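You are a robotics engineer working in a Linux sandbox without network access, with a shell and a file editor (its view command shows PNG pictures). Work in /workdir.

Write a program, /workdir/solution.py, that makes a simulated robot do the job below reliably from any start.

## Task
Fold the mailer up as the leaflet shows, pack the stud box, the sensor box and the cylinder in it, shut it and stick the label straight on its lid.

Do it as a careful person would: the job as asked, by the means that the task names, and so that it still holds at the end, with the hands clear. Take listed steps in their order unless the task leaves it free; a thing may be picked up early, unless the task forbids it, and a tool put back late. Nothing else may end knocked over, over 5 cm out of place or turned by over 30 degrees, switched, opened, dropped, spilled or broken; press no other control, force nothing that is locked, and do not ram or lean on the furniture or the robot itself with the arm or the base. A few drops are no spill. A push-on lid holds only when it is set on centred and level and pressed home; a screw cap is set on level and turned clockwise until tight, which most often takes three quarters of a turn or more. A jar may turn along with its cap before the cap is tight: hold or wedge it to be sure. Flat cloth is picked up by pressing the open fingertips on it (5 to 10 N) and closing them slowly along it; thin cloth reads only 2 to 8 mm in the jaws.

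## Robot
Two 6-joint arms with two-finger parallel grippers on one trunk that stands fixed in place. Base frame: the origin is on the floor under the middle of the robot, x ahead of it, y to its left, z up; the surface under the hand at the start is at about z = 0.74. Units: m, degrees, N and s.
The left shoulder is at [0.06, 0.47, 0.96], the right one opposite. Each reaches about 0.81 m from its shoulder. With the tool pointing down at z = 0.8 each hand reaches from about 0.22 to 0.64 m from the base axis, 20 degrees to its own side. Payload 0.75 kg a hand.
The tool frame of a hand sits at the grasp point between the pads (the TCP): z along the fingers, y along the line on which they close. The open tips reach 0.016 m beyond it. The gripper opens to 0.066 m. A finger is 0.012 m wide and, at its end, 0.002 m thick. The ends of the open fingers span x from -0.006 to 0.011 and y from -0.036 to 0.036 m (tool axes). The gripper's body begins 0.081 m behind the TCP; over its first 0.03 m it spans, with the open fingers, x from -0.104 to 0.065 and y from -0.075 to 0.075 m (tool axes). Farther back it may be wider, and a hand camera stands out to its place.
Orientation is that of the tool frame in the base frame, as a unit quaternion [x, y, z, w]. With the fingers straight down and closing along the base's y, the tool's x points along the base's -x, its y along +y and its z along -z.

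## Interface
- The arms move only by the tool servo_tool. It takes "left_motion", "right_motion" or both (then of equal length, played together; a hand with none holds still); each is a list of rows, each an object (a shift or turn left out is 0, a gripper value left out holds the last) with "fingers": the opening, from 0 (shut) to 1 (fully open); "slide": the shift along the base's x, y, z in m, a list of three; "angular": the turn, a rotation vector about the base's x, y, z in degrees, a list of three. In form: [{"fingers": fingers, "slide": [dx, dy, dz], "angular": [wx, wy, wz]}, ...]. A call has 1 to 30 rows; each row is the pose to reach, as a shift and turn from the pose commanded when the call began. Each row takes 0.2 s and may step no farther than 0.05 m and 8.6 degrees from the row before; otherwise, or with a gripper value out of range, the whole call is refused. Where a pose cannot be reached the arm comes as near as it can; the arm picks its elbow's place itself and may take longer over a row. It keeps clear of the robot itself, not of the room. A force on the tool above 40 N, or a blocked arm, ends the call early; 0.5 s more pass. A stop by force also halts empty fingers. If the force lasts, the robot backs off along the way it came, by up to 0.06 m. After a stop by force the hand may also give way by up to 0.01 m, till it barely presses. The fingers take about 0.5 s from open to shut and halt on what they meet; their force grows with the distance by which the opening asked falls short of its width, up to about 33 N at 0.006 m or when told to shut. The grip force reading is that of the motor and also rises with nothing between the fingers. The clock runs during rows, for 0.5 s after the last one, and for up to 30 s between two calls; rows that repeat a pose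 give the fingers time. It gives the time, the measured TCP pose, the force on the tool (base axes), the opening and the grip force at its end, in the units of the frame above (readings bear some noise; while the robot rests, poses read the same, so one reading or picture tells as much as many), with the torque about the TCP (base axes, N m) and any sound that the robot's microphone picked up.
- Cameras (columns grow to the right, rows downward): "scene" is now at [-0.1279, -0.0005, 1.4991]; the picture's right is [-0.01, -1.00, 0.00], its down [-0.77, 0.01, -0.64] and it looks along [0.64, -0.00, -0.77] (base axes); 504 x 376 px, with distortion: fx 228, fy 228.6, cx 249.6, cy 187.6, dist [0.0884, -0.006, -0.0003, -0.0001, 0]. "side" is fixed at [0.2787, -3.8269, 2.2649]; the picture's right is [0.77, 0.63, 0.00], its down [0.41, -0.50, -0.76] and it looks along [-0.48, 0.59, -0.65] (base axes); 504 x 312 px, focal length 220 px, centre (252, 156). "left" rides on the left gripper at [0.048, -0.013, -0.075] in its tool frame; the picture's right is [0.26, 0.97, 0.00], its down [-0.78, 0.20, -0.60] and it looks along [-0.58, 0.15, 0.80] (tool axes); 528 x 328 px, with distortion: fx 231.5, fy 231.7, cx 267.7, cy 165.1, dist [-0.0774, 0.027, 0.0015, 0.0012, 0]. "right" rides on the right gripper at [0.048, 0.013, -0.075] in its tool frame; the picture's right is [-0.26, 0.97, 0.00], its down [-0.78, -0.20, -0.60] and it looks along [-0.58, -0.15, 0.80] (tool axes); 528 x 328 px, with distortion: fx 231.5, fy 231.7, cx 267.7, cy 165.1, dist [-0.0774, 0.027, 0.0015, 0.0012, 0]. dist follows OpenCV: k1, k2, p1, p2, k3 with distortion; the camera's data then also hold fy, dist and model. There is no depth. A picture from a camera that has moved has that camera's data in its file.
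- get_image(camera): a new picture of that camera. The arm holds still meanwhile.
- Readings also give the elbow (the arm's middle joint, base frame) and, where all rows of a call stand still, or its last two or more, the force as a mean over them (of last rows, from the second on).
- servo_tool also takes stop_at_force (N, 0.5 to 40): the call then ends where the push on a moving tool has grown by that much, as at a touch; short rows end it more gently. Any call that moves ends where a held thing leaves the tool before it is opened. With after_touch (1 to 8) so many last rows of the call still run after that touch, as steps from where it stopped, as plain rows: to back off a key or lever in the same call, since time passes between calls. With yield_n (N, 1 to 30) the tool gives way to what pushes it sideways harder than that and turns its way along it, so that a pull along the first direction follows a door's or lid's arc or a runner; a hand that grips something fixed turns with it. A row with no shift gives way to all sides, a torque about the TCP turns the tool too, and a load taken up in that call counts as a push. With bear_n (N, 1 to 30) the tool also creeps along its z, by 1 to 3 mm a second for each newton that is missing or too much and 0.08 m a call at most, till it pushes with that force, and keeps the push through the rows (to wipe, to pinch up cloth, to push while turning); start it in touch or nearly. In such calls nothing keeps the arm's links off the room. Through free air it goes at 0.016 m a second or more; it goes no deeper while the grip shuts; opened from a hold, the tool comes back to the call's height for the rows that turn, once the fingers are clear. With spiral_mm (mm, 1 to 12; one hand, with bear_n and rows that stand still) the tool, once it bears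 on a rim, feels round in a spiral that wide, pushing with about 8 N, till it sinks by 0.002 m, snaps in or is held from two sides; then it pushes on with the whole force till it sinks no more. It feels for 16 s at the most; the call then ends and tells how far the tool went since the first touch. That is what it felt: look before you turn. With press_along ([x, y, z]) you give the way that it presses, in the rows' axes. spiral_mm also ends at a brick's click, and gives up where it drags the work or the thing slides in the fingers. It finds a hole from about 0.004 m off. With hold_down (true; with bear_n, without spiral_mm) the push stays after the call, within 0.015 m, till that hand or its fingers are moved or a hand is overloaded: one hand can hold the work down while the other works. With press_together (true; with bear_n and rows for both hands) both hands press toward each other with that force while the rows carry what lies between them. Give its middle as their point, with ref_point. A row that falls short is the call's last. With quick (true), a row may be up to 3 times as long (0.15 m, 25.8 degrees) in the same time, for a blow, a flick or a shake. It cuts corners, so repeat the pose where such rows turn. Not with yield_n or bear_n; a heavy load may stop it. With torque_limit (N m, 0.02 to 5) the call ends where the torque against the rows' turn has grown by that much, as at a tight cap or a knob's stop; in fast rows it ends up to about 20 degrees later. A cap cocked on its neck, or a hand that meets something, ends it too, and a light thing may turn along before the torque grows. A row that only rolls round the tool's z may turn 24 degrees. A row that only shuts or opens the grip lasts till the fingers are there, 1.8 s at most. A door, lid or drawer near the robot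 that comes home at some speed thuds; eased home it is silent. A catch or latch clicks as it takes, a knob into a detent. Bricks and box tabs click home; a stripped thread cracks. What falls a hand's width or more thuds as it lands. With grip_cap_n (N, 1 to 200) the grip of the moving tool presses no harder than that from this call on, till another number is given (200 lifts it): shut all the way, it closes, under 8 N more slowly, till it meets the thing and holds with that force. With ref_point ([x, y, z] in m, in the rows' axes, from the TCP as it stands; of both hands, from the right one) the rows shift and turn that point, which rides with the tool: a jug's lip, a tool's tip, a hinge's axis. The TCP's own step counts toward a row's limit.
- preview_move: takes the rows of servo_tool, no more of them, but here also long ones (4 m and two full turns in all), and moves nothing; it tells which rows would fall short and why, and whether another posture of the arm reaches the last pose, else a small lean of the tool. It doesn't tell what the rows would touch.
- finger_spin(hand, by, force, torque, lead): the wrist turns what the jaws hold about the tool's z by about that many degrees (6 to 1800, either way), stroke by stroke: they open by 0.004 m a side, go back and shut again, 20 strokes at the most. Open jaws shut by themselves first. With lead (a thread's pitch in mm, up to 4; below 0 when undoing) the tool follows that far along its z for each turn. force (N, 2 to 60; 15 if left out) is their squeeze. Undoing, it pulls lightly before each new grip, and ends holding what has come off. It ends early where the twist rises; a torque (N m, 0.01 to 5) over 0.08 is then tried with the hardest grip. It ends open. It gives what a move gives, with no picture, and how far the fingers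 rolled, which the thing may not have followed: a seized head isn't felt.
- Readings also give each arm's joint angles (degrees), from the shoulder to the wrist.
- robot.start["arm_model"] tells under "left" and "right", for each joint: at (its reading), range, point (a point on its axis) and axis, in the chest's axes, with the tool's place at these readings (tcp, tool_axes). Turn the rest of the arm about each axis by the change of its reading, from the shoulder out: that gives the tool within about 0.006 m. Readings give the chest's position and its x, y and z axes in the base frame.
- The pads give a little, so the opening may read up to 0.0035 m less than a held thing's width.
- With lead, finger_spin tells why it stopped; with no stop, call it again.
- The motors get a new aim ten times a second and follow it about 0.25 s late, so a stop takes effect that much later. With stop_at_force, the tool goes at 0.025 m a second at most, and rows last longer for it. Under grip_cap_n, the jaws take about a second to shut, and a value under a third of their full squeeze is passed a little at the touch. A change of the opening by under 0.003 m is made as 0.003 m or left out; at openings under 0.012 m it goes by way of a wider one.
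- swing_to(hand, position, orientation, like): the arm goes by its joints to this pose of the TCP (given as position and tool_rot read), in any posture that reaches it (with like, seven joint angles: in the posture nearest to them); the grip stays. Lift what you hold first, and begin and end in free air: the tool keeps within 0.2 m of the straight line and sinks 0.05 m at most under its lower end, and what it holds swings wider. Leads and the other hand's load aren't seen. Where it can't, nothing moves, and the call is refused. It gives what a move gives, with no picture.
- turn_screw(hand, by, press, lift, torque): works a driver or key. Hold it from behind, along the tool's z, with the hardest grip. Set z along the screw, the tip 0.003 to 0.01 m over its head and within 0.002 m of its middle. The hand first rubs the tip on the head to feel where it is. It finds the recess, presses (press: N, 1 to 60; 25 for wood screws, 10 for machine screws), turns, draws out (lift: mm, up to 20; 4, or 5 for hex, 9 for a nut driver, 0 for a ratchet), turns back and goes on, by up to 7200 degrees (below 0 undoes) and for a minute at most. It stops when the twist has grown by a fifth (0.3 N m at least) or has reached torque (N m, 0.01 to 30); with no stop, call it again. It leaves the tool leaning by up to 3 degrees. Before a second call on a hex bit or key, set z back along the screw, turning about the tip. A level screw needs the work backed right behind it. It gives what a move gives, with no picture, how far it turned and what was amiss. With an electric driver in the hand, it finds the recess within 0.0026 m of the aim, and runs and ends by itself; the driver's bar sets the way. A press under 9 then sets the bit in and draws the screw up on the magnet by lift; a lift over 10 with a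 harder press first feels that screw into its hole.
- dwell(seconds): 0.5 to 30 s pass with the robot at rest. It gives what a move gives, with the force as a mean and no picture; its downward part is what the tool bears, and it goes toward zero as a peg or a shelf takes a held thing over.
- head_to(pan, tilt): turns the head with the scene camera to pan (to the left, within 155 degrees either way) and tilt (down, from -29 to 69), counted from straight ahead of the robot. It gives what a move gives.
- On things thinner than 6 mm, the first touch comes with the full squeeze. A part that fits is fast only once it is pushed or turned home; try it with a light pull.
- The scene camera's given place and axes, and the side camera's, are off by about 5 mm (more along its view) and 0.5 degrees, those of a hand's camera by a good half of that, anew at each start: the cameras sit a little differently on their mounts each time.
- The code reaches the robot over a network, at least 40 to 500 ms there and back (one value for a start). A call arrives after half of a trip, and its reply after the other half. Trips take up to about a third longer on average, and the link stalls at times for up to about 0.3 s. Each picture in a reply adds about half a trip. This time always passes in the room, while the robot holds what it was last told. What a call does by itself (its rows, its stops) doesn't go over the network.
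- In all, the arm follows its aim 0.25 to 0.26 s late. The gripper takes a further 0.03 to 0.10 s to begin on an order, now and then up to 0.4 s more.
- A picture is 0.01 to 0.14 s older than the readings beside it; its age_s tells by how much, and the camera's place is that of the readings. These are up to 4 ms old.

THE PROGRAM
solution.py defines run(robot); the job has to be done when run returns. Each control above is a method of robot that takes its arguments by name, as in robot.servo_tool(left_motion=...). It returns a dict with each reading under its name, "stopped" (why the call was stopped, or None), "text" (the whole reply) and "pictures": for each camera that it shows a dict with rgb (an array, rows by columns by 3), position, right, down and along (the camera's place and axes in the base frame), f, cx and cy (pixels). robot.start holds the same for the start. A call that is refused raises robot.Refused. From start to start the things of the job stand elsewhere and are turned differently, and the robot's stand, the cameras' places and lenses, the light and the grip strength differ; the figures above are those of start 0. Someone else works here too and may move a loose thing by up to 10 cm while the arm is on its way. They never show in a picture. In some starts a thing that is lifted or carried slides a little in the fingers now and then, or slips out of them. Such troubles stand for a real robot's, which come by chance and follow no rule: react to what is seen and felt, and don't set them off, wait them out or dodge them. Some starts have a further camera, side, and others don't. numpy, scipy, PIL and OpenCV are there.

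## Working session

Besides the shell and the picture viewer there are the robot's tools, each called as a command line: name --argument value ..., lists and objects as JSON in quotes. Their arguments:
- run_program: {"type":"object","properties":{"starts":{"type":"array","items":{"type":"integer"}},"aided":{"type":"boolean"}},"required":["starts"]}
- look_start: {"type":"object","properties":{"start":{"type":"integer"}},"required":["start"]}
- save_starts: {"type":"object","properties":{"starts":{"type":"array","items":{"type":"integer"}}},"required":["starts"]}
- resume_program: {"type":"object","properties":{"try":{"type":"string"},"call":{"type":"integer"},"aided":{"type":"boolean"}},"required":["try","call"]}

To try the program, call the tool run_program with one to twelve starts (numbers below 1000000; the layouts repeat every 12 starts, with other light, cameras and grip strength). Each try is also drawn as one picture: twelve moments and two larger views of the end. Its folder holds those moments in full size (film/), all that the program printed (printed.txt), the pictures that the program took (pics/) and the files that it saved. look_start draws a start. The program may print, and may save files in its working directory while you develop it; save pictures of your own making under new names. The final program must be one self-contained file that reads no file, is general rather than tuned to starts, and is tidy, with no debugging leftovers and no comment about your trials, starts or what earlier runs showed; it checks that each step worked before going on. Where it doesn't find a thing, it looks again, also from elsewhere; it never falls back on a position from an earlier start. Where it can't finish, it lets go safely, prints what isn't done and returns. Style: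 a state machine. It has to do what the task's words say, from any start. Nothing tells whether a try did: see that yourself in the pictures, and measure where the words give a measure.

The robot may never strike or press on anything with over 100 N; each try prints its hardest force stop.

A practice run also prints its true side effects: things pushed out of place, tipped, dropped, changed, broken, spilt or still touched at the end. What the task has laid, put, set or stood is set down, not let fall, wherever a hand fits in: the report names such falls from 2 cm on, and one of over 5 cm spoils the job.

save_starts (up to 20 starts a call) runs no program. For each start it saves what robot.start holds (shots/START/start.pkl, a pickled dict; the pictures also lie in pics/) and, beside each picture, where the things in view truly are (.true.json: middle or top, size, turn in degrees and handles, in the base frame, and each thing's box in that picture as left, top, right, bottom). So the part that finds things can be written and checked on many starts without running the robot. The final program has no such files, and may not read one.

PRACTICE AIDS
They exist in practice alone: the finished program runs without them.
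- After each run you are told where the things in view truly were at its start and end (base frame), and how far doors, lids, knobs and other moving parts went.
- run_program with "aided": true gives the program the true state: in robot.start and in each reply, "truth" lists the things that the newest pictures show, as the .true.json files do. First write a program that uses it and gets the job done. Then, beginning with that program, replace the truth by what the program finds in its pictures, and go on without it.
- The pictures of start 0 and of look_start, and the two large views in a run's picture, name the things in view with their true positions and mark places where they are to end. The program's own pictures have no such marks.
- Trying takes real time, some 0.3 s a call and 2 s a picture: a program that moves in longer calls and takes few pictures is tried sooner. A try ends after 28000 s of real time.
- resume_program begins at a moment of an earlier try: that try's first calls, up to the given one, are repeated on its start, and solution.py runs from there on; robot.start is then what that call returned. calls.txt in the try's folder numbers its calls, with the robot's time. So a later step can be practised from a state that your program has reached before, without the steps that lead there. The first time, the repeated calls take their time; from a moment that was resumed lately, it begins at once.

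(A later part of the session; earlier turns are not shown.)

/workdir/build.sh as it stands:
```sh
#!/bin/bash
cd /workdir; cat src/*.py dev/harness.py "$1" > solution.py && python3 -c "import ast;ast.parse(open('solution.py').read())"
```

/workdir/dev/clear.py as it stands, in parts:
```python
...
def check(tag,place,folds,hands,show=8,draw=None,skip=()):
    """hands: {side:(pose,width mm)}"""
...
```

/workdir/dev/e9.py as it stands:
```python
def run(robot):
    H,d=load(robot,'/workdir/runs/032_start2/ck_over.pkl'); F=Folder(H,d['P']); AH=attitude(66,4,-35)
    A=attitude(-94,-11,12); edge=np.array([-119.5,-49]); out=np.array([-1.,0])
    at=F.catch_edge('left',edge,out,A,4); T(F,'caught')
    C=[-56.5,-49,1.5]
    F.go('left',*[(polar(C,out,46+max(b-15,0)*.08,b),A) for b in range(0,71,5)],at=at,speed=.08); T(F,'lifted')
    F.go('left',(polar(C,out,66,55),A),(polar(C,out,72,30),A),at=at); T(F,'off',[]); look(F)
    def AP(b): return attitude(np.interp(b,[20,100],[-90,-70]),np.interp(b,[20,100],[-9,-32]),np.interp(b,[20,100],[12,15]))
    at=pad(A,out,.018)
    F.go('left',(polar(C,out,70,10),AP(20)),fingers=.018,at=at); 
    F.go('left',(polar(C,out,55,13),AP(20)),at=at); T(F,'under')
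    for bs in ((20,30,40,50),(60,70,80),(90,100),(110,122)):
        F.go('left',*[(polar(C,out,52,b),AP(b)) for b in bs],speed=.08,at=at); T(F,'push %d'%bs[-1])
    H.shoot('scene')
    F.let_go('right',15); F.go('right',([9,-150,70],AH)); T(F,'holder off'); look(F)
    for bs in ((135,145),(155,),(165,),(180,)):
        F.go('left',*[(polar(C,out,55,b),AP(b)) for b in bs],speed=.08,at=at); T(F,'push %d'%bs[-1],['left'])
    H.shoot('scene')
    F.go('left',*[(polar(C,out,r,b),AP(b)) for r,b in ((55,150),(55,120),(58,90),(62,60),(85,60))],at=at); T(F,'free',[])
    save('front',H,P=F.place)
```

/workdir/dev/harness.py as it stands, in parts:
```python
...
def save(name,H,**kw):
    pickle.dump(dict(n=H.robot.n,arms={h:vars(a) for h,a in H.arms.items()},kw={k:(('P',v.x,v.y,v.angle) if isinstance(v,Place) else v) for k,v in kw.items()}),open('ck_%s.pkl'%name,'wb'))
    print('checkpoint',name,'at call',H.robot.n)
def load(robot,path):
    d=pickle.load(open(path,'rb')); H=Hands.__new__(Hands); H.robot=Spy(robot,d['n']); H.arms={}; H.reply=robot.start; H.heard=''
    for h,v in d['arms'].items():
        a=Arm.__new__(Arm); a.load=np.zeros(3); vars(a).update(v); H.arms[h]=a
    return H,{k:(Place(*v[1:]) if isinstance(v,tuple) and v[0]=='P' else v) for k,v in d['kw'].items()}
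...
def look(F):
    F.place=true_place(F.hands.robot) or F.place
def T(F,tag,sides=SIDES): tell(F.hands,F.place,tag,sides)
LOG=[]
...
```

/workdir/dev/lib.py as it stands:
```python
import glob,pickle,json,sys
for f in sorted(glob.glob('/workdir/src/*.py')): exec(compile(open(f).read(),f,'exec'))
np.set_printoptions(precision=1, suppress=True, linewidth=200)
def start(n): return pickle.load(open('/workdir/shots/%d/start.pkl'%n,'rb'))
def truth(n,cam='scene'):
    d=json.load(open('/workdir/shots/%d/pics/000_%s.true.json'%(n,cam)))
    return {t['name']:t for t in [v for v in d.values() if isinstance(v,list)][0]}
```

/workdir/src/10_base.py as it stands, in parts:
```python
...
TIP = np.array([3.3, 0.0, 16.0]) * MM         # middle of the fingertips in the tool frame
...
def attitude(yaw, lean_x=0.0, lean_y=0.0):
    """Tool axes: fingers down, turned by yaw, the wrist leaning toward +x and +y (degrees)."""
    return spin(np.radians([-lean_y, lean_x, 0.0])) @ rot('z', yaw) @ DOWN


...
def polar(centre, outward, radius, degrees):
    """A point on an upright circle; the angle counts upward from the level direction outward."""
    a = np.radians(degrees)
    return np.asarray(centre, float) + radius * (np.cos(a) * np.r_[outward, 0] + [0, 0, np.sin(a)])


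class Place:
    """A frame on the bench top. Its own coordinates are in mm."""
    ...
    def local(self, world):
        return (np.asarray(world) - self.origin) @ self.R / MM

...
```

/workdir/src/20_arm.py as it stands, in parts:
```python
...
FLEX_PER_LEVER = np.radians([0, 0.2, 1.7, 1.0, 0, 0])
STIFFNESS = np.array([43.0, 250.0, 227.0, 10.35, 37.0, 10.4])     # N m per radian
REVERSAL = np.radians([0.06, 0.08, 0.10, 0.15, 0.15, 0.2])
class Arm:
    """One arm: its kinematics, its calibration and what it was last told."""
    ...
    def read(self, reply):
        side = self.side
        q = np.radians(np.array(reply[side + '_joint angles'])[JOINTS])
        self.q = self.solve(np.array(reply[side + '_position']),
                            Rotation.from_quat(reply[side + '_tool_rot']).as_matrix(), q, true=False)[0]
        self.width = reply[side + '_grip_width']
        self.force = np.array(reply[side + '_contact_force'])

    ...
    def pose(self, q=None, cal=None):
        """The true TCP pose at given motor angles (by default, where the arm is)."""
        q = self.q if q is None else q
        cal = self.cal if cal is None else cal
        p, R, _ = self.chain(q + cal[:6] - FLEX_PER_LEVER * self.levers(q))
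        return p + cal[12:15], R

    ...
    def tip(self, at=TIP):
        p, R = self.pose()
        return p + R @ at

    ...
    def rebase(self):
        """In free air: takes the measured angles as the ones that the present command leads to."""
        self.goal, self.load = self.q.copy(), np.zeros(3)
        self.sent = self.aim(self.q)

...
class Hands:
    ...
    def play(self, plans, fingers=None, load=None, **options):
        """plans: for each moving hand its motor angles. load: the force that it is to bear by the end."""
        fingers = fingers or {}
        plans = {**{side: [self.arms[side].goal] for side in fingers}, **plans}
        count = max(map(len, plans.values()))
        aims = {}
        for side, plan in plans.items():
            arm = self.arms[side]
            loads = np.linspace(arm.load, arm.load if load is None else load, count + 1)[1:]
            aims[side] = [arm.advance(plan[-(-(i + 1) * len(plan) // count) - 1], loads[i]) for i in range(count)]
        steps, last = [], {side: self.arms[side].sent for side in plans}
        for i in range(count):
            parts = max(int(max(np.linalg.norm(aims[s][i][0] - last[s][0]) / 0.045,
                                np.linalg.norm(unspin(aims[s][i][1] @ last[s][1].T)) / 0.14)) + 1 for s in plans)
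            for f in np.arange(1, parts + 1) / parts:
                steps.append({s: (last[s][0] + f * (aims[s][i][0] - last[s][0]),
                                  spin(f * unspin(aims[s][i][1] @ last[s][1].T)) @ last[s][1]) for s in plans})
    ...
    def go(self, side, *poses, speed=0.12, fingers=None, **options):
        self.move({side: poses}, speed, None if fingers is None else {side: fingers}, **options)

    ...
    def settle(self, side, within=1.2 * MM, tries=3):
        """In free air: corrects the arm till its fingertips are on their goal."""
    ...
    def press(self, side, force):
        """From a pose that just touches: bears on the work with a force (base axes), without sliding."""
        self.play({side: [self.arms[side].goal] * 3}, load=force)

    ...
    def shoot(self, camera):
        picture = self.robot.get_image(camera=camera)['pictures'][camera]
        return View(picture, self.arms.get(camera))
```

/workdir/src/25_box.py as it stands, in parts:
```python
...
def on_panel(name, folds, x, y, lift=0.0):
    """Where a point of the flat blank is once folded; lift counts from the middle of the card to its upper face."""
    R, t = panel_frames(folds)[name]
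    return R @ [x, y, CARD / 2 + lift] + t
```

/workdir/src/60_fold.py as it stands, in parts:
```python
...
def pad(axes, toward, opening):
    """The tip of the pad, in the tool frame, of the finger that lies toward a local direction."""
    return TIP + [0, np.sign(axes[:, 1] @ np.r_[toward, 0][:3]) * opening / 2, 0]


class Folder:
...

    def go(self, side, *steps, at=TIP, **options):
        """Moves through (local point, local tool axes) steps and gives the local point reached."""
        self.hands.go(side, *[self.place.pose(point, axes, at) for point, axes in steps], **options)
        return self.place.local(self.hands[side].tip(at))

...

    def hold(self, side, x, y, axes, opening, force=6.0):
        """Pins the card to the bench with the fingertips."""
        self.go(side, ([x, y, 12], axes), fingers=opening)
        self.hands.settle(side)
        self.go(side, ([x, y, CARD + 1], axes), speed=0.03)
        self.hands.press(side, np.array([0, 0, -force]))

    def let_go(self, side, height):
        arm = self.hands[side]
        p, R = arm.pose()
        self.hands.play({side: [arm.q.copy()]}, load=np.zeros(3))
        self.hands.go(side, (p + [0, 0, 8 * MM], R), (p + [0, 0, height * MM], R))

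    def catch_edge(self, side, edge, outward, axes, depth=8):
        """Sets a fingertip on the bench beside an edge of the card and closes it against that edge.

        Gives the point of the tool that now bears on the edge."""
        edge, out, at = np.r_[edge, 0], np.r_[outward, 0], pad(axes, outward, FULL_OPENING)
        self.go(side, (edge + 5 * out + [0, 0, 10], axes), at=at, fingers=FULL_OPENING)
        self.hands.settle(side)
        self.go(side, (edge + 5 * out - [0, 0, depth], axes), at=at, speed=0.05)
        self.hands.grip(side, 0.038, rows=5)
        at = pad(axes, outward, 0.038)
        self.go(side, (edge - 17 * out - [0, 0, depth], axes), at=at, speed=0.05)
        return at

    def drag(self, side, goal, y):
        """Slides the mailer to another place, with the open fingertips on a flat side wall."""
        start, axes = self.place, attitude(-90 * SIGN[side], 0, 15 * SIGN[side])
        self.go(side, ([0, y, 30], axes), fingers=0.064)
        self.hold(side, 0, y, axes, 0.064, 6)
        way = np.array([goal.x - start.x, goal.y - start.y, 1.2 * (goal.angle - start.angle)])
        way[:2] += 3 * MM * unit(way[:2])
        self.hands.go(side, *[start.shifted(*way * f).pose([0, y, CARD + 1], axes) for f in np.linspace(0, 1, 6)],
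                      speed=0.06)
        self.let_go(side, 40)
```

```bash
cd /workdir && cat > dev/c4.py <<'E'
import numpy as np,sys
np.set_printoptions(precision=2,suppress=True,linewidth=200)
L=np.vstack([np.load(f) for f in sys.argv[1:]])
for s in (1,-1):
    D=L[L[:,0]==s]
    for j in range(6):
        dq,t,g=D[:,1+j],D[:,7+j],D[:,13+j]
        A=np.c_[dq,g,g*0+1] if j in(1,2,3,4) else np.c_[dq,g*0+1]
        x=np.linalg.lstsq(A,t,rcond=None)[0]
        print(s,j,x,'res %.3f'%(A@x-t).std(),'range dq deg',np.degrees([dq.min(),dq.max()]),'tau',np.array([t.min(),t.max()]))
E
python3 dev/c4.py runs/033_start2/log.npy
```

```text
1 0 [-136.63    0.01] res 0.542 range dq deg [-1.85  0.37] tau [-0.69  4.61]
1 1 [-78.45  77.44 -42.6 ] res 0.904 range dq deg [-2.85  0.64] tau [-4.11  1.34]
1 2 [-185.07   66.54  -18.77] res 0.736 range dq deg [-1.14  0.54] tau [-2.    2.89]
1 3 [-35.73  -8.59   0.17] res 0.238 range dq deg [-0.93  0.48] tau [-0.2   1.29]
1 4 [-68.94  24.01  -0.18] res 0.843 range dq deg [-0.87  0.71] tau [-1.12  2.97]
1 5 [ 1.2  -0.01] res 0.025 range dq deg [-0.63  1.03] tau [-0.05  0.04]
-1 0 [-113.1    -1.25] res 0.367 range dq deg [-0.5   0.96] tau [-3.81 -0.13]
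-1 1 [-154.33    3.97   -7.35] res 0.452 range dq deg [-2.56  1.53] tau [-10.13   1.71]
-1 2 [-301.87  905.81 -221.81] res 0.794 range dq deg [-0.78  0.75] tau [-6.59  0.96]
-1 3 [-66.49  22.75   0.96] res 0.141 range dq deg [-0.79  0.21] tau [-0.23  1.16]
-1 4 [-55.86 -14.08  -0.71] res 0.189 range dq deg [-0.16  0.6 ] tau [-1.41  0.  ]
-1 5 [ 0.93 -0.02] res 0.028 range dq deg [-0.2   0.31] tau [-0.06  0.05]
```

```bash
cd /workdir && cat > dev/e10.py <<'E'
def run(robot):
    H,d=load(robot,'/workdir/runs/032_start2/ck_over.pkl'); F=Folder(H,d['P']); a=H['right']; L0=a.load.copy()
    H['left'].rebase()
    for f in ([0,0,-10],[2,0,-10],[-2,0,-10],[0,4,-10],[0,-4,-10],[0,0,-16],[2,4,-16],[-2,-4,-16],[0,0,-6],[0,0,-12]):
        H.press('right',np.array(f,float)); print(f,a.force,H.reply['right_ft_torque'],np.degrees(LOG[-1][1:7]).round(2).tolist(),np.round(LOG[-1][7:13],2).tolist())
E
./build.sh dev/e10.py
```

```text
(no output)
```

resume_program --try "032_start2" --call 92 --aided true

```text
start 2: the program ran to its end; ended at 209 s after 10 calls; force stops 0; side effects: spares box is still touched; picture: runs/034_start2/film.png
truly, at the start (base frame, m): mailer middle [0.291, 0.009, 0.741], turned -95.0 degrees; stud box middle [0.233, 0.347, 0.749], turned -79.0 degrees; mailer inside top [0.295, 0.008, 0.743], turned -95.0 degrees; sensor box middle [0.373, 0.317, 0.748], turned -90.0 degrees; cylinder middle [0.52, 0.319, 0.748], turned 50.0 degrees; label middle [0.449, -0.286, 0.815], turned -99.0 degrees; mailer back wall middle [0.379, 0.0, 0.741], turned to -0.0 degrees (shut 90.0, open 0.0); mailer right outer wall middle [0.279, -0.121, 0.741], turned to -0.0 degrees (shut 90.0, open 0.0); mailer front wall middle [0.204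, 0.017, 0.741], turned to 0.0 degrees (shut 90.0, open 0.0); mailer right back ear middle [0.366, -0.119, 0.741], turned to 0.0 degrees (shut 90.0, open 0.0); mailer right wall top middle [0.276, -0.155, 0.741], turned to 0.0 degrees (shut 90.0, open 0.0); mailer right inner wall middle [0.272, -0.189, 0.741], turned to 0.0 degrees (shut 90.0, open 0.0); mailer left outer wall middle [0.303, 0.138, 0.741], turned to -0.0 degrees (shut 90.0, open 0.0); mailer lid middle [0.465, -0.008, 0.741], turned to -0.0 degrees (shut 90.0, open 0.0); mailer left back ear middle [0.389, 0.12, 0.741], turned to 0.0 degrees (shut 90.0, open 0.0); mailer left front ear middle [0.216, 0.136, 0.741], turned to -0.0 degrees (shut 90.0, open 0.0)
truly, at the end (base frame, m): mailer middle [0.396, 0.019, 0.741], turned -89.0 degrees; stud box middle [0.233, 0.347, 0.749], turned -79.0 degrees; mailer inside top [0.4, 0.019, 0.743], turned -89.0 degrees; sensor box middle [0.373, 0.317, 0.748], turned -90.0 degrees; label middle [0.449, -0.286, 0.815], turned -99.0 degrees; mailer right outer wall middle [0.398, -0.111, 0.741], turned to 0.0 degrees (shut 90.0, open 0.0); mailer right back ear middle [0.47, -0.099, 0.768], turned to -13.4 degrees (shut 90.0, open 0.0); mailer front wall middle [0.308, 0.017, 0.742], turned to 0.5 degrees (shut 90.0, open 0.0); mailer right wall top middle [0.399, -0.146, 0.742], turned to 0.4 degrees (shut 90.0, open 0.0); mailer right front ear middle [0.311, -0.103, 0.742], turned to 0.0 degrees (shut 90.0, open 0.0); mailer back wall middle [0.463, 0.02, 0.771], turned to 70.6 degrees (shut 90.0, open 0.0); mailer right inner wall middle [0.399, -0.181, 0.742], turned to -0.0 degrees (shut 90.0, open 0.0); mailer right lid wing middle [0.527, -0.089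, 0.821], turned to 0.0 degrees (shut 90.0, open 0.0); mailer lid middle [0.524, 0.021, 0.821], turned to -49.1 degrees (shut 90.0, open 0.0); mailer left front ear middle [0.307, 0.137, 0.742], turned to 0.9 degrees (shut 90.0, open 0.0); mailer left back ear middle [0.465, 0.139, 0.768], turned to -12.9 degrees (shut 90.0, open 0.0)
truly, parts that move: mailer back wall turns from 90 (shut) to 0 (open) degrees: -0 at the start, -0 to 72.5 on the way, 70.6 at the end; mailer right outer wall turns from 90 (shut) to 0 (open) degrees: -0 at the start, -0 to 0.1 on the way, 0 at the end; mailer front wall turns from 90 (shut) to 0 (open) degrees: 0 at the start, 0 to 0.6 on the way, 0.5 at the end; mailer right back ear turns from 90 (shut) to 0 (open) degrees: 0 at the start, -13.4 to 0 on the way, -13.4 at the end; mailer right wall top turns from 90 (shut) to 0 (open) degrees: 0 at the start, 0 to 0.4 on the way, 0.4 at the end; mailer right inner wall turns from 90 (shut) to 0 (open) degrees: 0 at the start, 0 to 0 on the way, -0 at the end; mailer left outer wall turns from 90 (shut) to 0 (open) degrees: -0 at the start, -0 to -0 on the way, -0 at the end; mailer lid turns from 90 (shut) to 0 (open) degrees: -0 at the start, -49.1 to -0 on the way, -49.1 at the end
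[0, 0, -10] [-2.4  0.6 17.4] [0.05, 0.02, -0.08] [-0.68, 1.34, 0.37, -0.89, -0.44, -0.02] [1.12, -8.96, -4.32, 1.38, 0.74, 0.07]
[2, 0, -10] [-5.3  2.8 17.9] [0.04, 0.27, 0.14] [-1.49, 1.13, 0.3, -1.31, -0.86, 0.17] [3.3, -8.87, -3.95, 1.57, 1.67, 0.04]
[-2, 0, -10] [ 7.4  2.7 13.6] [0.04, 0.01, -0.01] [0.61, 1.37, 0.62, -1.07, 0.53, -0.39] [-2.09, -8.7, -6.58, 1.32, -1.25, 0.01]
[0, 4, -10] [ 2.1 -5.2 12.6] [-0.08, 0.05, 0.1] [0.95, 0.98, 0.24, 0.04, -0.16, -0.17] [-2.59, -6.3, -2.83, 0.32, -0.1, -0.05]
[0, -4, -10] [-5.7  5.1 21.5] [0.2, 0.19, -0.08] [-1.89, 1.49, 0.86, -1.73, -0.77, -0.52] [4.04, -11.1, -5.48, 2.28, 1.55, 0.16]
[0, 0, -16] [ 0.1  0.3 27.2] [0.08, 0.21, -0.01] [-0.24, 2.26, 0.94, -1.28, -0.52, -0.69] [0.06, -14.35, -7.58, 2.07, 0.47, 0.12]
[2, 4, -16] [-3.  -8.8 22.7] [-0.15, 0.2, 0.18] [0.54, 1.97, 0.51, 0.28, -0.95, -0.41] [-1.73, -10.27, -3.21, 0.57, 1.17, -0.03]
[-2, -4, -16] [ 1.5 10.5 25.2] [0.26, -0.1, -0.24] [-1.15, 2.57, 1.33, -2.81, 0.14, -0.19] [2.87, -15.09, -10.14, 3.07, -0.34, 0.13]
[0, 0, -6] [-1.3 -6.  12.2] [-0.11, -0.03, 0.04] [0.18, 0.75, 0.12, 0.33, -0.25, -0.45] [-1.57, -5.51, -1.62, 0.16, 0.45, -0.04]
[0, 0, -12] [ 1.8  3.3 18.7] [0.1, 0.15, -0.04] [-0.1, 1.56, 0.62, -1.53, -0.2, -0.42] [0.4, -10.56, -6.46, 1.82, 0.04, 0.11]
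```

```bash
cd /workdir
python3 - <<'E'
s=open('/workdir/src/20_arm.py').read()
s=s.replace("[43.0, 250.0, 227.0, 10.35, 37.0, 10.4]","[134.0, 300.0, 400.0, 53.0, 110.0, 15.0]")
s=s.replace("loads = np.linspace(arm.load, arm.load if load is None else load, count + 1)[1:]",
"""marks = np.vstack([arm.load, arm.load if load is None else load])
            loads = np.array([np.interp(np.arange(1, count + 1) / count, np.linspace(0, 1, len(marks)), m) for m in marks.T]).T""")
s=s.replace("load: the force that it is to bear by the end.","load: the force, or forces in turn, that it is to bear.")
open('/workdir/src/20_arm.py','w').write(s)
s=open('/workdir/src/60_fold.py').read()
a=s.index("    def catch_edge"); b=s.index("    def drag")
s=s[:a]+'''    def catch_edge(self, side, edge, outward, axes, opening, down=8, push=12):
        """Sets a fingertip on the bench beside an edge of the card and slides it against that edge."""
        edge, out, at = np.r_[edge, 0], np.r_[outward, 0], pad(axes, outward, opening)
        self.go(side, (edge + 5 * out + [0, 0, 8], axes), at=at, fingers=opening)
        self.hands.settle(side)
        self.go(side, (edge + 5 * out, axes), at=at, speed=0.02, load=[[0, 0, 0], [0, 0, -down]])
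        self.go(side, (edge - 2 * out, axes), at=at, speed=0.012, load=-push * out - [0, 0, down])

'''+s[b:]
s=s.replace('''    def go(self, side, *steps, at=TIP, **options):
        """Moves through (local point, local tool axes) steps and gives the local point reached."""
        self.hands.go(side, *[self.place.pose(point, axes, at) for point, axes in steps], **options)
''','''    def go(self, side, *steps, at=TIP, load=None, **options):
        """Moves through (local point, local tool axes) steps and gives the local point reached."""
        self.hands.go(side, *[self.place.pose(point, axes, at) for point, axes in steps],
                      load=None if load is None else load @ self.place.R.T, **options)
''')
s=s.replace("force=6.0","force=10.0").replace("0.064, 6)","0.064, 10)")
open('/workdir/src/60_fold.py','w').write(s)
E
cat > dev/e10.py <<'E'
def run(robot):
    H,d=load(robot,'/workdir/runs/032_start2/ck_over.pkl'); F=Folder(H,d['P']); a=H['right']
    H.press('right',F.place.R@[-5,0,-15]); look(F); T(F,'held'); out=np.array([-1.,0]); Z=np.zeros(3)
    for y,lean,down,push in ((-49,-11,8,12),(-44,-11,5,10),(-54,-11,8,16),(-47,-14,12,12),(-51,-9,5,8),(-45,-9,8,12)):
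        A=attitude(-96,lean,12); w=.042; at=pad(A,out,w); C=[-56.5,y,1.5]
        F.catch_edge('left',[-119.5,y],out,A,w,down,push); T(F,'caught %d %d z%.1f'%(down,push,F.place.local(H['left'].tip(at))[2]),['left'])
        bs=(3,6,9,12,15)
        F.go('left',*[(polar(C,out,61,b),A) for b in bs],at=at,load=[-polar(Z,out,push,b)+[0,0,2] for b in bs],speed=.05); T(F,'lifted',['left'])
        F.go('left',(polar(C,out,61,1),A),at=at,speed=.05,load=-polar(Z,out,push,20))
        F.go('left',([-124,y,3],A),([-124,y,12],A),at=at,load=[Z,Z]); look(F)
E
./build.sh dev/e10.py
```

```text
(no output)
```

resume_program --try "032_start2" --call 92 --aided true

```text
start 2: the program ran to its end; ended at 269 s after 46 calls; force stops 0; side effects: spares box is still touched; spares box right back ear is still touched; picture: runs/035_start2/film.png
truly, at the start (base frame, m): mailer middle [0.291, 0.009, 0.741], turned -95.0 degrees; stud box middle [0.233, 0.347, 0.749], turned -79.0 degrees; mailer inside top [0.295, 0.008, 0.743], turned -95.0 degrees; sensor box middle [0.373, 0.317, 0.748], turned -90.0 degrees; cylinder middle [0.52, 0.319, 0.748], turned 50.0 degrees; label middle [0.449, -0.286, 0.815], turned -99.0 degrees; mailer back wall middle [0.379, 0.0, 0.741], turned to -0.0 degrees (shut 90.0, open 0.0); mailer right outer wall middle [0.279, -0.121, 0.741], turned to -0.0 degrees (shut 90.0, open 0.0); mailer front wall middle [0.204, 0.017, 0.741], turned to 0.0 degrees (shut 90.0, open 0.0); mailer right back ear middle [0.366, -0.119, 0.741], turned to 0.0 degrees (shut 90.0, open 0.0); mailer right wall top middle [0.276, -0.155, 0.741], turned to 0.0 degrees (shut 90.0, open 0.0); mailer right inner wall middle [0.272, -0.189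, 0.741], turned to 0.0 degrees (shut 90.0, open 0.0); mailer left outer wall middle [0.303, 0.138, 0.741], turned to -0.0 degrees (shut 90.0, open 0.0); mailer lid middle [0.465, -0.008, 0.741], turned to -0.0 degrees (shut 90.0, open 0.0); mailer left back ear middle [0.389, 0.12, 0.741], turned to 0.0 degrees (shut 90.0, open 0.0); mailer left front ear middle [0.216, 0.136, 0.741], turned to -0.0 degrees (shut 90.0, open 0.0)
truly, at the end (base frame, m): mailer middle [0.447, 0.01, 0.741], turned -113.0 degrees; stud box middle [0.233, 0.347, 0.749], turned -79.0 degrees; mailer inside top [0.45, 0.009, 0.743], turned -113.0 degrees; sensor box middle [0.373, 0.317, 0.748], turned -90.0 degrees; label middle [0.449, -0.286, 0.815], turned -99.0 degrees; mailer right outer wall middle [0.397, -0.11, 0.742], turned to 0.2 degrees (shut 90.0, open 0.0); mailer front wall middle [0.366, 0.044, 0.742], turned to 1.1 degrees (shut 90.0, open 0.0); mailer right front ear middle [0.321, -0.067, 0.742], turned to 0.0 degrees (shut 90.0, open 0.0); mailer right wall top middle [0.383, -0.142, 0.742], turned to 0.1 degrees (shut 90.0, open 0.0); mailer right back ear middle [0.468, -0.128, 0.768], turned to -13.4 degrees (shut 90.0, open 0.0); mailer back wall middle [0.509, -0.016, 0.771], turned to 69.6 degrees (shut 90.0, open 0.0); mailer right inner wall middle [0.37, -0.173, 0.742], turned to -0.0 degrees (shut 90.0, open 0.0); mailer right lid wing middle [0.525, -0.141, 0.82], turned to -1.0 degrees (shut 90.0, open 0.0); mailer lid middle [0.567, -0.039, 0.82], turned to -48.6 degrees (shut 90.0, open 0.0); mailer left front ear middle [0.413, 0.155, 0.742], turned to 0.9 degrees (shut 90.0, open 0.0); mailer left outer wall middle [0.497, 0.13, 0.742], turned to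 0.0 degrees (shut 90.0, open 0.0)
truly, parts that move: mailer back wall turns from 90 (shut) to 0 (open) degrees: -0 at the start, -0 to 72.5 on the way, 69.6 at the end; mailer right outer wall turns from 90 (shut) to 0 (open) degrees: -0 at the start, -0 to 0.4 on the way, 0.2 at the end; mailer front wall turns from 90 (shut) to 0 (open) degrees: 0 at the start, 0 to 8.1 on the way, 1.1 at the end; mailer right back ear turns from 90 (shut) to 0 (open) degrees: 0 at the start, -13.4 to 0 on the way, -13.4 at the end; mailer right wall top turns from 90 (shut) to 0 (open) degrees: 0 at the start, 0 to 0.4 on the way, 0.1 at the end; mailer right inner wall turns from 90 (shut) to 0 (open) degrees: 0 at the start, 0 to 0 on the way, -0 at the end; mailer left outer wall turns from 90 (shut) to 0 (open) degrees: -0 at the start, -0 to 0.1 on the way, 0 at the end; mailer lid turns from 90 (shut) to 0 (open) degrees: -0 at the start, -48.6 to -0 on the way, -48.6 at the end
93 held m(0,0,1,a0,t0) B=72 Lbe=-13 Rbe=-13 lid=-48 | l(-88,-56,45)e(-2,2,-2)f(-3,7,1)w66 r(10,-77,6)e(-3,4,2)f(2,-4,16)w0
98 caught 8 12 z1.2 m(1,-0,1,a0,t0) B=72 Rbe=-13 lid=-48 | l(-99,-48,5)e(-2,3,1)f(-17,5,9)w44
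99 lifted m(11,-1,1,a-3,t0) B=72 F=8 Rbe=-13 lid=-48 | l(-90,-43,14)e(5,8,-8)f(-11,-0,-5)w44
105 caught 5 10 z1.2 m(0,0,1,a0,t0) B=72 Rbe=-13 lid=-48 | l(-100,-45,6)e(-3,1,1)f(-19,10,12)w44
106 lifted m(6,0,1,a-3,t0) B=72 F=6 Rbe=-13 lid=-48 | l(-96,-40,11)e(-1,6,-10)f(-11,1,-5)w44
112 caught 8 16 z1.3 m(3,0,1,a-1,t0) B=72 Lbe=-13 Rbe=-13 lid=-48 | l(-97,-54,6)e(0,2,1)f(-24,6,14)w44
113 lifted m(23,-3,1,a-8,t0) B=71 F=7 Rbe=-13 lid=-48 | l(-81,-43,12)e(14,13,-10)f(-12,3,-5)w44
121 caught 12 12 z1.3 m(-2,1,1,a0,t0) B=71 Rbe=-13 lid=-48 | l(-101,-49,6)e(-4,-0,1)f(-24,10,20)w44
122 lifted m(9,-1,1,a-4,t0) B=70 F=6 Rbe=-13 lid=-49 | l(-92,-41,11)e(3,8,-11)f(-11,2,-4)w44
128 caught 5 8 z1.0 m(-2,0,1,a0,t0) B=70 Rbe=-13 lid=-49 | l(-101,-53,5)e(-4,0,1)f(-19,8,10)w44
129 lifted m(1,0,1,a-2,t0) B=70 F=8 Rbe=-13 lid=-49 | l(-99,-50,12)e(-4,2,-9)f(-12,3,-5)w44
135 caught 8 12 z1.0 m(-1,1,1,a0,t0) B=69 Rbe=-13 lid=-49 | l(-100,-45,5)e(-3,1,1)f(-21,4,12)w44
136 lifted m(8,-1,2,a-4,t0) B=69 F=8 Rbe=-13 lid=-49 | l(-93,-39,13)e(2,8,-8)f(-11,2,-6)w44
```

```bash
cd /workdir && python3 - <<'E'
s=open('dev/e10.py').read()
s=s.replace("((-49,-11,8,12),(-44,-11,5,10),(-54,-11,8,16),(-47,-14,12,12),(-51,-9,5,8),(-45,-9,8,12))","((-55,-11,4,6),(-50,-11,4,4),(-58,-11,4,2),(-52,-11,2,4),(-56,-11,6,6),(-53,-11,0,3))")
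s=s.replace("+[0,0,2] for","+[0,0,4] for").replace("T(F,'lifted',['left'])","T(F,'lifted')")
open('dev/e10.py','w').write(s)
E
./build.sh dev/e10.py
```

```text
(no output)
```

resume_program --try "032_start2" --call 92 --aided true

```text
start 2: the program ran to its end; ended at 275 s after 50 calls; force stops 0; side effects: spares box is still touched; picture: runs/036_start2/film.png
truly, at the start (base frame, m): mailer middle [0.291, 0.009, 0.741], turned -95.0 degrees; stud box middle [0.233, 0.347, 0.749], turned -79.0 degrees; mailer inside top [0.295, 0.008, 0.743], turned -95.0 degrees; sensor box middle [0.373, 0.317, 0.748], turned -90.0 degrees; cylinder middle [0.52, 0.319, 0.748], turned 50.0 degrees; label middle [0.449, -0.286, 0.815], turned -99.0 degrees; mailer back wall middle [0.379, 0.0, 0.741], turned to -0.0 degrees (shut 90.0, open 0.0); mailer right outer wall middle [0.279, -0.121, 0.741], turned to -0.0 degrees (shut 90.0, open 0.0); mailer front wall middle [0.204, 0.017, 0.741], turned to 0.0 degrees (shut 90.0, open 0.0); mailer right back ear middle [0.366, -0.119, 0.741], turned to 0.0 degrees (shut 90.0, open 0.0); mailer right wall top middle [0.276, -0.155, 0.741], turned to 0.0 degrees (shut 90.0, open 0.0); mailer right inner wall middle [0.272, -0.189, 0.741], turned to 0.0 degrees (shut 90.0, open 0.0); mailer left outer wall middle [0.303, 0.138, 0.741], turned to -0.0 degrees (shut 90.0, open 0.0); mailer lid middle [0.465, -0.008, 0.741], turned to -0.0 degrees (shut 90.0, open 0.0); mailer left back ear middle [0.389, 0.12, 0.741], turned to 0.0 degrees (shut 90.0, open 0.0); mailer left front ear middle [0.216, 0.136, 0.741], turned to -0.0 degrees (shut 90.0, open 0.0)
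truly, at the end (base frame, m): mailer middle [0.392, 0.024, 0.741], turned -90.0 degrees; stud box middle [0.233, 0.347, 0.749], turned -79.0 degrees; mailer inside top [0.396, 0.024, 0.743], turned -90.0 degrees; sensor box middle [0.373, 0.317, 0.748], turned -90.0 degrees; cylinder middle [0.52, 0.319, 0.748], turned 50.0 degrees; label middle [0.449, -0.286, 0.815], turned -99.0 degrees; mailer right outer wall middle [0.392, -0.106, 0.742], turned to 0.1 degrees (shut 90.0, open 0.0); mailer front wall middle [0.304, 0.024, 0.742], turned to 1.3 degrees (shut 90.0, open 0.0); mailer right back ear middle [0.463, -0.096, 0.768], turned to -13.3 degrees (shut 90.0, open 0.0); mailer right front ear middle [0.305, -0.096, 0.742], turned to 0.0 degrees (shut 90.0, open 0.0); mailer right wall top middle [0.392, -0.141, 0.742], turned to 0.3 degrees (shut 90.0, open 0.0); mailer back wall middle [0.458, 0.024, 0.772], turned to 72.1 degrees (shut 90.0, open 0.0); mailer right inner wall middle [0.392, -0.175, 0.742], turned to -0.0 degrees (shut 90.0, open 0.0); mailer right lid wing middle [0.518, -0.087, 0.824], turned to 0.0 degrees (shut 90.0, open 0.0); mailer lid middle [0.518, 0.024, 0.824], turned to -48.1 degrees (shut 90.0, open 0.0); mailer left front ear middle [0.306, 0.144, 0.743], turned to 1.0 degrees (shut 90.0, open 0.0)
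truly, parts that move: mailer back wall turns from 90 (shut) to 0 (open) degrees: -0 at the start, -0 to 72.5 on the way, 72.1 at the end; mailer right outer wall turns from 90 (shut) to 0 (open) degrees: -0 at the start, -0 to 0.1 on the way, 0.1 at the end; mailer front wall turns from 90 (shut) to 0 (open) degrees: 0 at the start, 0 to 12.7 on the way, 1.3 at the end; mailer right back ear turns from 90 (shut) to 0 (open) degrees: 0 at the start, -13.4 to 0 on the way, -13.3 at the end; mailer right wall top turns from 90 (shut) to 0 (open) degrees: 0 at the start, 0 to 0.4 on the way, 0.3 at the end; mailer right inner wall turns from 90 (shut) to 0 (open) degrees: 0 at the start, 0 to 0 on the way, -0 at the end; mailer left outer wall turns from 90 (shut) to 0 (open) degrees: -0 at the start, -0 to -0 on the way, 0 at the end; mailer lid turns from 90 (shut) to 0 (open) degrees: -0 at the start, -48.1 to -0 on the way, -48.1 at the end
93 held m(0,0,1,a0,t0) B=72 Lbe=-13 Rbe=-13 lid=-48 | l(-89,-56,45)e(-2,2,-2)f(-3,7,1)w66 r(9,-77,6)e(-2,4,2)f(4,-3,15)w0
99 caught 4 6 z0.8 m(0,0,1,a0,t0) B=72 Lbe=-13 Rbe=-13 lid=-48 | l(-100,-56,5)e(-3,1,1)f(-12,9,7)w43
100 lifted m(0,1,1,a0,t0) B=72 F=12 Lbe=-13 Rbe=-13 lid=-48 | l(-99,-55,18)e(-4,2,-4)f(-10,3,-5)w43 r(9,-77,6)e(-2,4,2)f(4,-0,15)w0
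107 caught 4 4 z1.1 m(0,0,1,a0,t0) B=72 Rbe=-13 lid=-48 | l(-101,-51,5)e(-4,1,1)f(-9,7,5)w43
108 lifted m(1,-0,1,a-1,t0) B=72 F=12 Lbe=-13 Rbe=-13 lid=-48 | l(-99,-50,18)e(-4,1,-3)f(-8,2,-6)w43 r(8,-77,5)e(-2,4,1)f(5,-2,15)w0
116 caught 4 2 z0.8 m(0,0,1,a0,t0) B=72 Lbe=-13 Rbe=-13 lid=-48 | l(-101,-59,5)e(-4,1,1)f(-8,8,7)w43
117 lifted m(0,0,1,a0,t0) B=72 F=13 Lbe=-13 Rbe=-13 lid=-48 | l(-99,-59,18)e(-4,1,-4)f(-5,1,-6)w43 r(8,-77,5)e(-2,4,1)f(4,-1,16)w0
123 caught 2 4 z1.1 m(0,0,1,a0,t0) B=72 Lbe=-13 Rbe=-13 lid=-48 | l(-101,-55,5)e(-4,-1,1)f(-9,8,7)w43
124 lifted m(0,0,2,a0,t0) B=72 F=12 Lbe=-13 Rbe=-13 lid=-48 | l(-99,-54,18)e(-4,-0,-4)f(-7,2,-6)w43 r(8,-78,6)e(-2,4,2)f(4,0,14)w0
130 caught 6 6 z1.0 m(0,0,1,a0,t0) B=72 Lbe=-13 Rbe=-13 lid=-48 | l(-101,-57,5)e(-4,1,1)f(-13,10,12)w43
131 lifted m(0,0,1,a-1,t0) B=72 F=11 Lbe=-13 Rbe=-13 lid=-48 | l(-100,-57,16)e(-5,1,-6)f(-10,2,-6)w43 r(7,-78,5)e(-2,4,1)f(5,-1,15)w0
139 caught 0 3 z1.1 m(0,1,1,a-1,t0) B=72 Lbe=-13 Rbe=-13 lid=-48 | l(-101,-54,5)e(-4,0,1)f(-8,5,1)w43
140 lifted m(1,1,2,a-1,t0) B=72 F=13 Lbe=-13 Rbe=-13 lid=-48 | l(-99,-53,18)e(-4,1,-4)f(-5,1,-5)w43 r(8,-77,6)e(-1,4,2)f(5,1,14)w0
```

```bash
cd /workdir
sed -i 's/down=8, push=12/down=4, push=4/' src/60_fold.py
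cat > dev/e9.py <<'E'
def run(robot):
    H,d=load(robot,'/workdir/runs/032_start2/ck_over.pkl'); F=Folder(H,d['P']); AH=attitude(66,4,-35); Z=np.zeros(3)
    H.press('right',F.place.R@[-4,0,-14]); look(F)
    y=-52; A=attitude(-96,-11,12); out=np.array([-1.,0]); w=.042; at=pad(A,out,w); C=[-56.5,y,1.5]
    F.catch_edge('left',[-119.5,y],out,A,w); T(F,'caught')
    bs=range(5,66,5)
    F.go('left',*[(polar(C,out,61,b),A) for b in bs],at=at,load=[polar(Z,out,-4-b*.02,b)+polar(Z,out,4+b*.02,b+90) for b in bs],speed=.08); T(F,'lifted')
    F.go('left',(polar(C,out,62,45),A),(polar(C,out,72,30),A),at=at,load=[Z,Z,Z]); T(F,'off',[]); look(F)
    def AP(b): return attitude(np.interp(b,[20,100],[-90,-70]),np.interp(b,[20,100],[-11,-32]),np.interp(b,[20,100],[12,15]))
    def need(b): return polar(Z,out,(.0097*(b-max(0,.55*(b-14))))/.055,b+90)
    at=pad(A,out,.018)
    F.go('left',(polar(C,out,70,10),AP(20)),fingers=.018,at=at); 
    F.go('left',(polar(C,out,55,13),AP(20)),at=at); T(F,'under')
    for bs in ((20,30,40,50),(60,70,80),(90,100),(110,122)):
        F.go('left',*[(polar(C,out,55,b),AP(b)) for b in bs],speed=.08,at=at,load=[need(b) for b in bs]); T(F,'push %d'%bs[-1])
    H.shoot('scene')
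    F.let_go('right',15); F.go('right',([9,-150,70],AH)); T(F,'holder off'); look(F)
    for bs in ((135,145),(155,),(165,)):
        F.go('left',*[(polar(C,out,55,b),AP(b)) for b in bs],speed=.08,at=at,load=[need(b) for b in bs]); T(F,'push %d'%bs[-1],['left'])
    H.shoot('scene')
    F.go('left',*[(polar(C,out,r,b),AP(b)) for r,b in ((55,150),(55,120),(58,90),(62,60),(85,60))],at=at,load=[Z,Z]); T(F,'free',[])
    save('front',H,P=F.place)
E
./build.sh dev/e9.py
```

```text
(no output)
```

resume_program --try "032_start2" --call 92 --aided true

```text
start 2: the program ran to its end; ended at 231 s after 23 calls; force stops 0; side effects: none; picture: runs/037_start2/film.png
truly, at the start (base frame, m): mailer middle [0.291, 0.009, 0.741], turned -95.0 degrees; stud box middle [0.233, 0.347, 0.749], turned -79.0 degrees; mailer inside top [0.295, 0.008, 0.743], turned -95.0 degrees; sensor box middle [0.373, 0.317, 0.748], turned -90.0 degrees; cylinder middle [0.52, 0.319, 0.748], turned 50.0 degrees; label middle [0.449, -0.286, 0.815], turned -99.0 degrees; mailer back wall middle [0.379, 0.0, 0.741], turned to -0.0 degrees (shut 90.0, open 0.0); mailer right outer wall middle [0.279, -0.121, 0.741], turned to -0.0 degrees (shut 90.0, open 0.0); mailer front wall middle [0.204, 0.017, 0.741], turned to 0.0 degrees (shut 90.0, open 0.0); mailer right back ear middle [0.366, -0.119, 0.741], turned to 0.0 degrees (shut 90.0, open 0.0); mailer right wall top middle [0.276, -0.155, 0.741], turned to 0.0 degrees (shut 90.0, open 0.0); mailer right inner wall middle [0.272, -0.189, 0.741], turned to 0.0 degrees (shut 90.0, open 0.0); mailer left outer wall middle [0.303, 0.138, 0.741], turned to -0.0 degrees (shut 90.0, open 0.0); mailer lid middle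 [0.465, -0.008, 0.741], turned to -0.0 degrees (shut 90.0, open 0.0); mailer left back ear middle [0.389, 0.12, 0.741], turned to 0.0 degrees (shut 90.0, open 0.0); mailer left front ear middle [0.216, 0.136, 0.741], turned to -0.0 degrees (shut 90.0, open 0.0)
truly, at the end (base frame, m): mailer middle [0.414, 0.02, 0.741], turned -89.0 degrees; stud box middle [0.233, 0.347, 0.749], turned -79.0 degrees; mailer inside top [0.418, 0.02, 0.743], turned -89.0 degrees; sensor box middle [0.373, 0.317, 0.748], turned -90.0 degrees; label middle [0.449, -0.286, 0.815], turned -99.0 degrees; mailer right front ear middle [0.352, -0.1, 0.771], turned to -12.2 degrees (shut 90.0, open 0.0); mailer front wall middle [0.356, 0.02, 0.773], turned to 86.8 degrees (shut 90.0, open 0.0); mailer right wall top middle [0.416, -0.145, 0.742], turned to 0.1 degrees (shut 90.0, open 0.0); mailer right outer wall middle [0.416, -0.11, 0.742], turned to 0.3 degrees (shut 90.0, open 0.0); mailer right inner wall middle [0.416, -0.179, 0.742], turned to -0.1 degrees (shut 90.0, open 0.0); mailer right back ear middle [0.487, -0.098, 0.768], turned to -13.3 degrees (shut 90.0, open 0.0); mailer right lid wing middle [0.543, -0.089, 0.823], turned to 0.0 degrees (shut 90.0, open 0.0); mailer left front ear middle [0.35, 0.139, 0.771], turned to -12.2 degrees (shut 90.0, open 0.0); mailer back wall middle [0.481, 0.021, 0.772], turned to 71.7 degrees (shut 90.0, open 0.0); label feeder middle [0.493, -0.294, 0.777], turned -99.0 degrees; mailer lid middle [0.541, 0.022, 0.823], turned to -48.6 degrees (shut 90.0, open 0.0)
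truly, parts that move: mailer back wall turns from 90 (shut) to 0 (open) degrees: -0 at the start, -0 to 72.5 on the way, 71.7 at the end; mailer right outer wall turns from 90 (shut) to 0 (open) degrees: -0 at the start, -0 to 0.8 on the way, 0.3 at the end; mailer front wall turns from 90 (shut) to 0 (open) degrees: 0 at the start, 0 to 149.5 on the way, 86.8 at the end; mailer right back ear turns from 90 (shut) to 0 (open) degrees: 0 at the start, -13.4 to 0 on the way, -13.3 at the end; mailer right wall top turns from 90 (shut) to 0 (open) degrees: 0 at the start, 0 to 0.4 on the way, 0.1 at the end; mailer right inner wall turns from 90 (shut) to 0 (open) degrees: 0 at the start, -0.1 to 0 on the way, -0.1 at the end; mailer left outer wall turns from 90 (shut) to 0 (open) degrees: -0 at the start, -0 to 0.8 on the way, 0.8 at the end; mailer lid turns from 90 (shut) to 0 (open) degrees: -0 at the start, -48.6 to -0 on the way, -48.6 at the end
98 caught m(0,0,1,a0,t0) B=72 Rbe=-13 lid=-48 | l(-101,-54,5)e(-4,-0,1)f(-8,7,6)w43 r(9,-78,6)e(-2,4,2)f(2,-2,14)w0
99 lifted m(8,-0,1,a-3,t0) B=72 F=70 Rbe=-13 lid=-48 | l(-55,-49,60)e(7,5,-1)f(-7,5,2)w42 r(11,-78,6)e(-0,4,2)f(4,0,12)w0
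100 off m(8,-0,1,a-3,t0) B=72 F=34 Lbe=-13 Rbe=-13 lid=-48 | 
102 under m(0,0,1,a0,t0) B=72 F=21 Lbe=-13 Rbe=-13 lid=-48 | l(-108,-53,17)e(-7,-1,2)f(-8,8,3)w19 r(7,-78,6)e(-0,4,2)f(2,-0,14)w0
103 push 50 m(0,0,1,a0,t0) B=72 F=62 Rbe=-13 lid=-48 | l(-80,-50,50)e(4,0,3)f(1,-8,-3)w18 r(7,-78,6)e(-0,4,2)f(2,-0,14)w0
104 push 80 m(0,0,1,a0,t0) B=72 F=94 Rbe=-13 lid=-48 | l(-49,-45,60)e(9,4,1)f(-1,-8,-3)w18 r(7,-78,6)e(-0,4,2)f(4,-0,13)w0
105 push 100 m(0,0,1,a-1,t0) B=72 F=115 Rbe=-13 lid=-48 | l(-27,-40,60)e(12,8,1)f(-3,-4,3)w18 r(7,-78,6)e(-0,4,2)f(3,0,13)w0
106 push 122 m(0,0,1,a-1,t0) B=72 F=135 Rbe=-13 lid=-48 | l(-10,-39,49)e(10,9,-3)f(-6,4,5)w18 r(7,-78,6)e(-0,4,2)f(3,-1,14)w0
110 holder off m(7,2,1,a-1,t0) B=72 F=135 Lfe=-2 Rbe=-13 Rfe=-2 lid=-48 | l(-4,-36,49)e(15,12,-3)f(-2,3,4)w18 r(7,-149,71)e(-2,1,1)f(4,3,-3)w0
111 push 145 m(14,-1,1,a2,t0) B=72 F=141 Lfe=-7 Rbe=-13 Rfe=-7 lid=-48 | l(9,-41,43)e(13,7,6)f(-4,4,14)w17
112 push 155 m(17,-3,1,a3,t0) B=72 F=145 Lfe=-16 Rbe=-13 Rfe=-16 lid=-48 | l(14,-43,40)e(13,6,12)f(-7,8,20)w17
113 push 165 m(18,-5,1,a3,t0) B=72 F=148 Lfe=-26 Rbe=-13 Rfe=-26 lid=-48 | l(17,-44,37)e(13,4,18)f(-5,9,24)w16
115 free m(10,-5,1,a4,t0) B=72 F=87 Lfe=-12 Rbe=-13 Rfe=-12 lid=-49 | 
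checkpoint front at call 115
```

```bash
cd /workdir
cat > dev/c5.py <<'E'
exec(open('/workdir/dev/clear.py').read())
P=Place(.39,.03,0); D=[]
f0={'back':76,'lid':-45,'front':85}
hold=(P.pose([0,-60,3],attitude(90,0,-15)),44)
for end,s in (('back',1),('front',-1)):
  for e in (-20,20,90,150):
    f={**f0,'left %s ear'%end:max(e,0)}; n='left %s ear'%end
    pt=on_panel(n,{**f0,n:e},s*94,133,-6)
    check('%s %d'%(end,e),P,f,{'left':(P.pose(pt,attitude(-90,0,35)),0),'right':hold},draw=D if e in(-20,150) else None,skip=('r:floor',))
f0.update({'left back ear':88,'left front ear':88})
for lam,y,z in ((45,235,10),(45,150,10),(45,102,38)):
    check('wedge',P,f0,{'left':(P.pose([0,y,z],attitude(0,0,lam)),0),'right':hold},skip=('r:floor','l:left'))
    check('wedge',P,f0,{'left':(P.pose([0,y,z],attitude(-90,0,lam)),0),'right':hold},skip=('r:floor','l:left'))
for yaw in (0,180):
  for lam,w,psi,z in ((60,66,50,38),(36,56,90,38),(16,44,120,38),(0,29,150,34),(0,10,180,27)):
    A=attitude(yaw,0,lam); f={**f0,'left outer':90,'left top':psi/2,'left inner':psi/2}
    check('roll %d %d'%(yaw,lam),P,f,{'left':(P.pose([0,100.5,z],A,pad(A,[0,1],w/1000)),w),'right':hold},draw=D if yaw==0 and lam in(60,0) else None,skip=('r:floor','l:left'))
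cv2.imwrite('/workdir/pics/m.png',np.vstack(D))
E
python3 dev/c5.py
```

```text
back -20 | L q=[25, 39, 94, 50, 43, -102], f+/Lwing 1, f-tip/Lback ear 4, f-/Lback ear 3, R q=[50, 47, 77, 14, 45, -49], HANDS 63 d405-d405
back 20 | L q=[26, 35, 101, 52, 41, -104], f+tip/Lback ear 1, f+/Lback ear 2, f-tip/Lback ear -2, f-/Lback ear 0, R q=[50, 47, 77, 14, 45, -49], HANDS 67 d405-d405
back 90 | L q=[31, 33, 104, 54, 37, -101], f+tip/Lback ear 0, f+/Lback ear 5, f-tip/Lback ear 0, f-/Lback ear 5, R q=[50, 47, 77, 14, 45, -49], HANDS 52 d405-d405
back 150 | L q=[34, 37, 96, 50, 38, -94], f+tip/Lback ear 2, f+/Lback ear 2, f-tip/Lback ear 3, R q=[50, 47, 77, 14, 45, -49], HANDS 29 d405-d405
front -20 | L q=[37, 22, 129, 77, 28, -123], f+tip/Lfront ear 8, f+/Lfront ear 5, R q=[50, 47, 77, 14, 45, -49], HANDS 65 d405-d405
front 20 | L q=[34, 24, 125, 71, 30, -118], f+tip/Lfront ear -1, f+/Lfront ear 1, f-tip/Lfront ear 3, f-/Lfront ear 3, R q=[50, 47, 77, 14, 45, -49], HANDS 67 d405-d405
front 90 | L q=[35, 28, 115, 63, 32, -108], f+tip/Lfront ear 0, f+/Lfront ear 5, f-tip/Lfront ear 0, f-/Lfront ear 5, R q=[50, 47, 77, 14, 45, -49], HANDS 48 d405-d405
front 150 | L q=[41, 30, 112, 62, 29, -103], f+tip/Lfront ear 3, f+/Lfront ear 6, f-tip/Lfront ear 0, f-/front 8, f-/Lfront ear 1, R q=[50, 47, 77, 14, 45, -49], HANDS 27 d405-d405
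wedge | L q=[9, 34, 123, 75, 46, -56], R q=[50, 47, 77, 14, 45, -49], HANDS 168 rail-d405
wedge | L q=[9, 33, 123, 76, 46, -146], R q=[50, 47, 77, 14, 45, -49], HANDS 156 d405-d405
wedge | L q=[22, 36, 117, 83, 41, -50], R q=[50, 47, 77, 14, 45, -49], HANDS 108 rail-d405
wedge | L q=[23, 35, 118, 83, 41, -140], R q=[50, 47, 77, 14, 45, -49], HANDS 96 d405-d405
wedge | L q=[29, 33, 113, 80, 39, -39], R q=[50, 47, 77, 14, 45, -49], HANDS 70 rail-d405
wedge | L q=[30, 33, 114, 80, 39, -129], R q=[50, 47, 77, 14, 45, -49], HANDS 74 d405-d405
roll 0 60 | L q=[27, 35, 115, 96, 51, -54], R q=[50, 47, 77, 14, 45, -49], HANDS 46 f-tip-d405
roll 0 36 | L q=[35, 31, 107, 58, 35, -11], R q=[50, 47, 77, 14, 45, -49], HANDS 37 f--d405
roll 0 16 | L q=[42, 33, 96, 18, 42, 30], R q=[50, 47, 77, 14, 45, -49], HANDS 12 rail-d405
roll 0 0 | L q=[47, 39, 85, 0, 57, 47], R q=[50, 47, 77, 14, 45, -49], HANDS -10 rail-d405
roll 0 0 | L q=[46, 39, 87, 0, 55, 46], R q=[50, 47, 77, 14, 45, -49], HANDS -0 rail-d405
roll 180 60 | L q=[27, 34, 116, 97, 51, 125], R q=[50, 47, 77, 14, 45, -49], HANDS 46 f+tip-d405
roll 180 36 | L q=[36, 30, 108, 59, 34, 168], R q=[50, 47, 77, 14, 45, -49], HANDS 37 f+-d405
roll 180 16 | L q=[43, 33, 97, 18, 41, -150], R q=[50, 47, 77, 14, 45, -49], HANDS 12 rail-d405
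roll 180 0 | L q=[47, 39, 86, 0, 56, -133], R q=[50, 47, 77, 14, 45, -49], HANDS -10 rail-d405
roll 180 0 | L q=[47, 38, 88, 0, 54, -133], R q=[50, 47, 77, 14, 45, -49], HANDS -0 rail-d405
```

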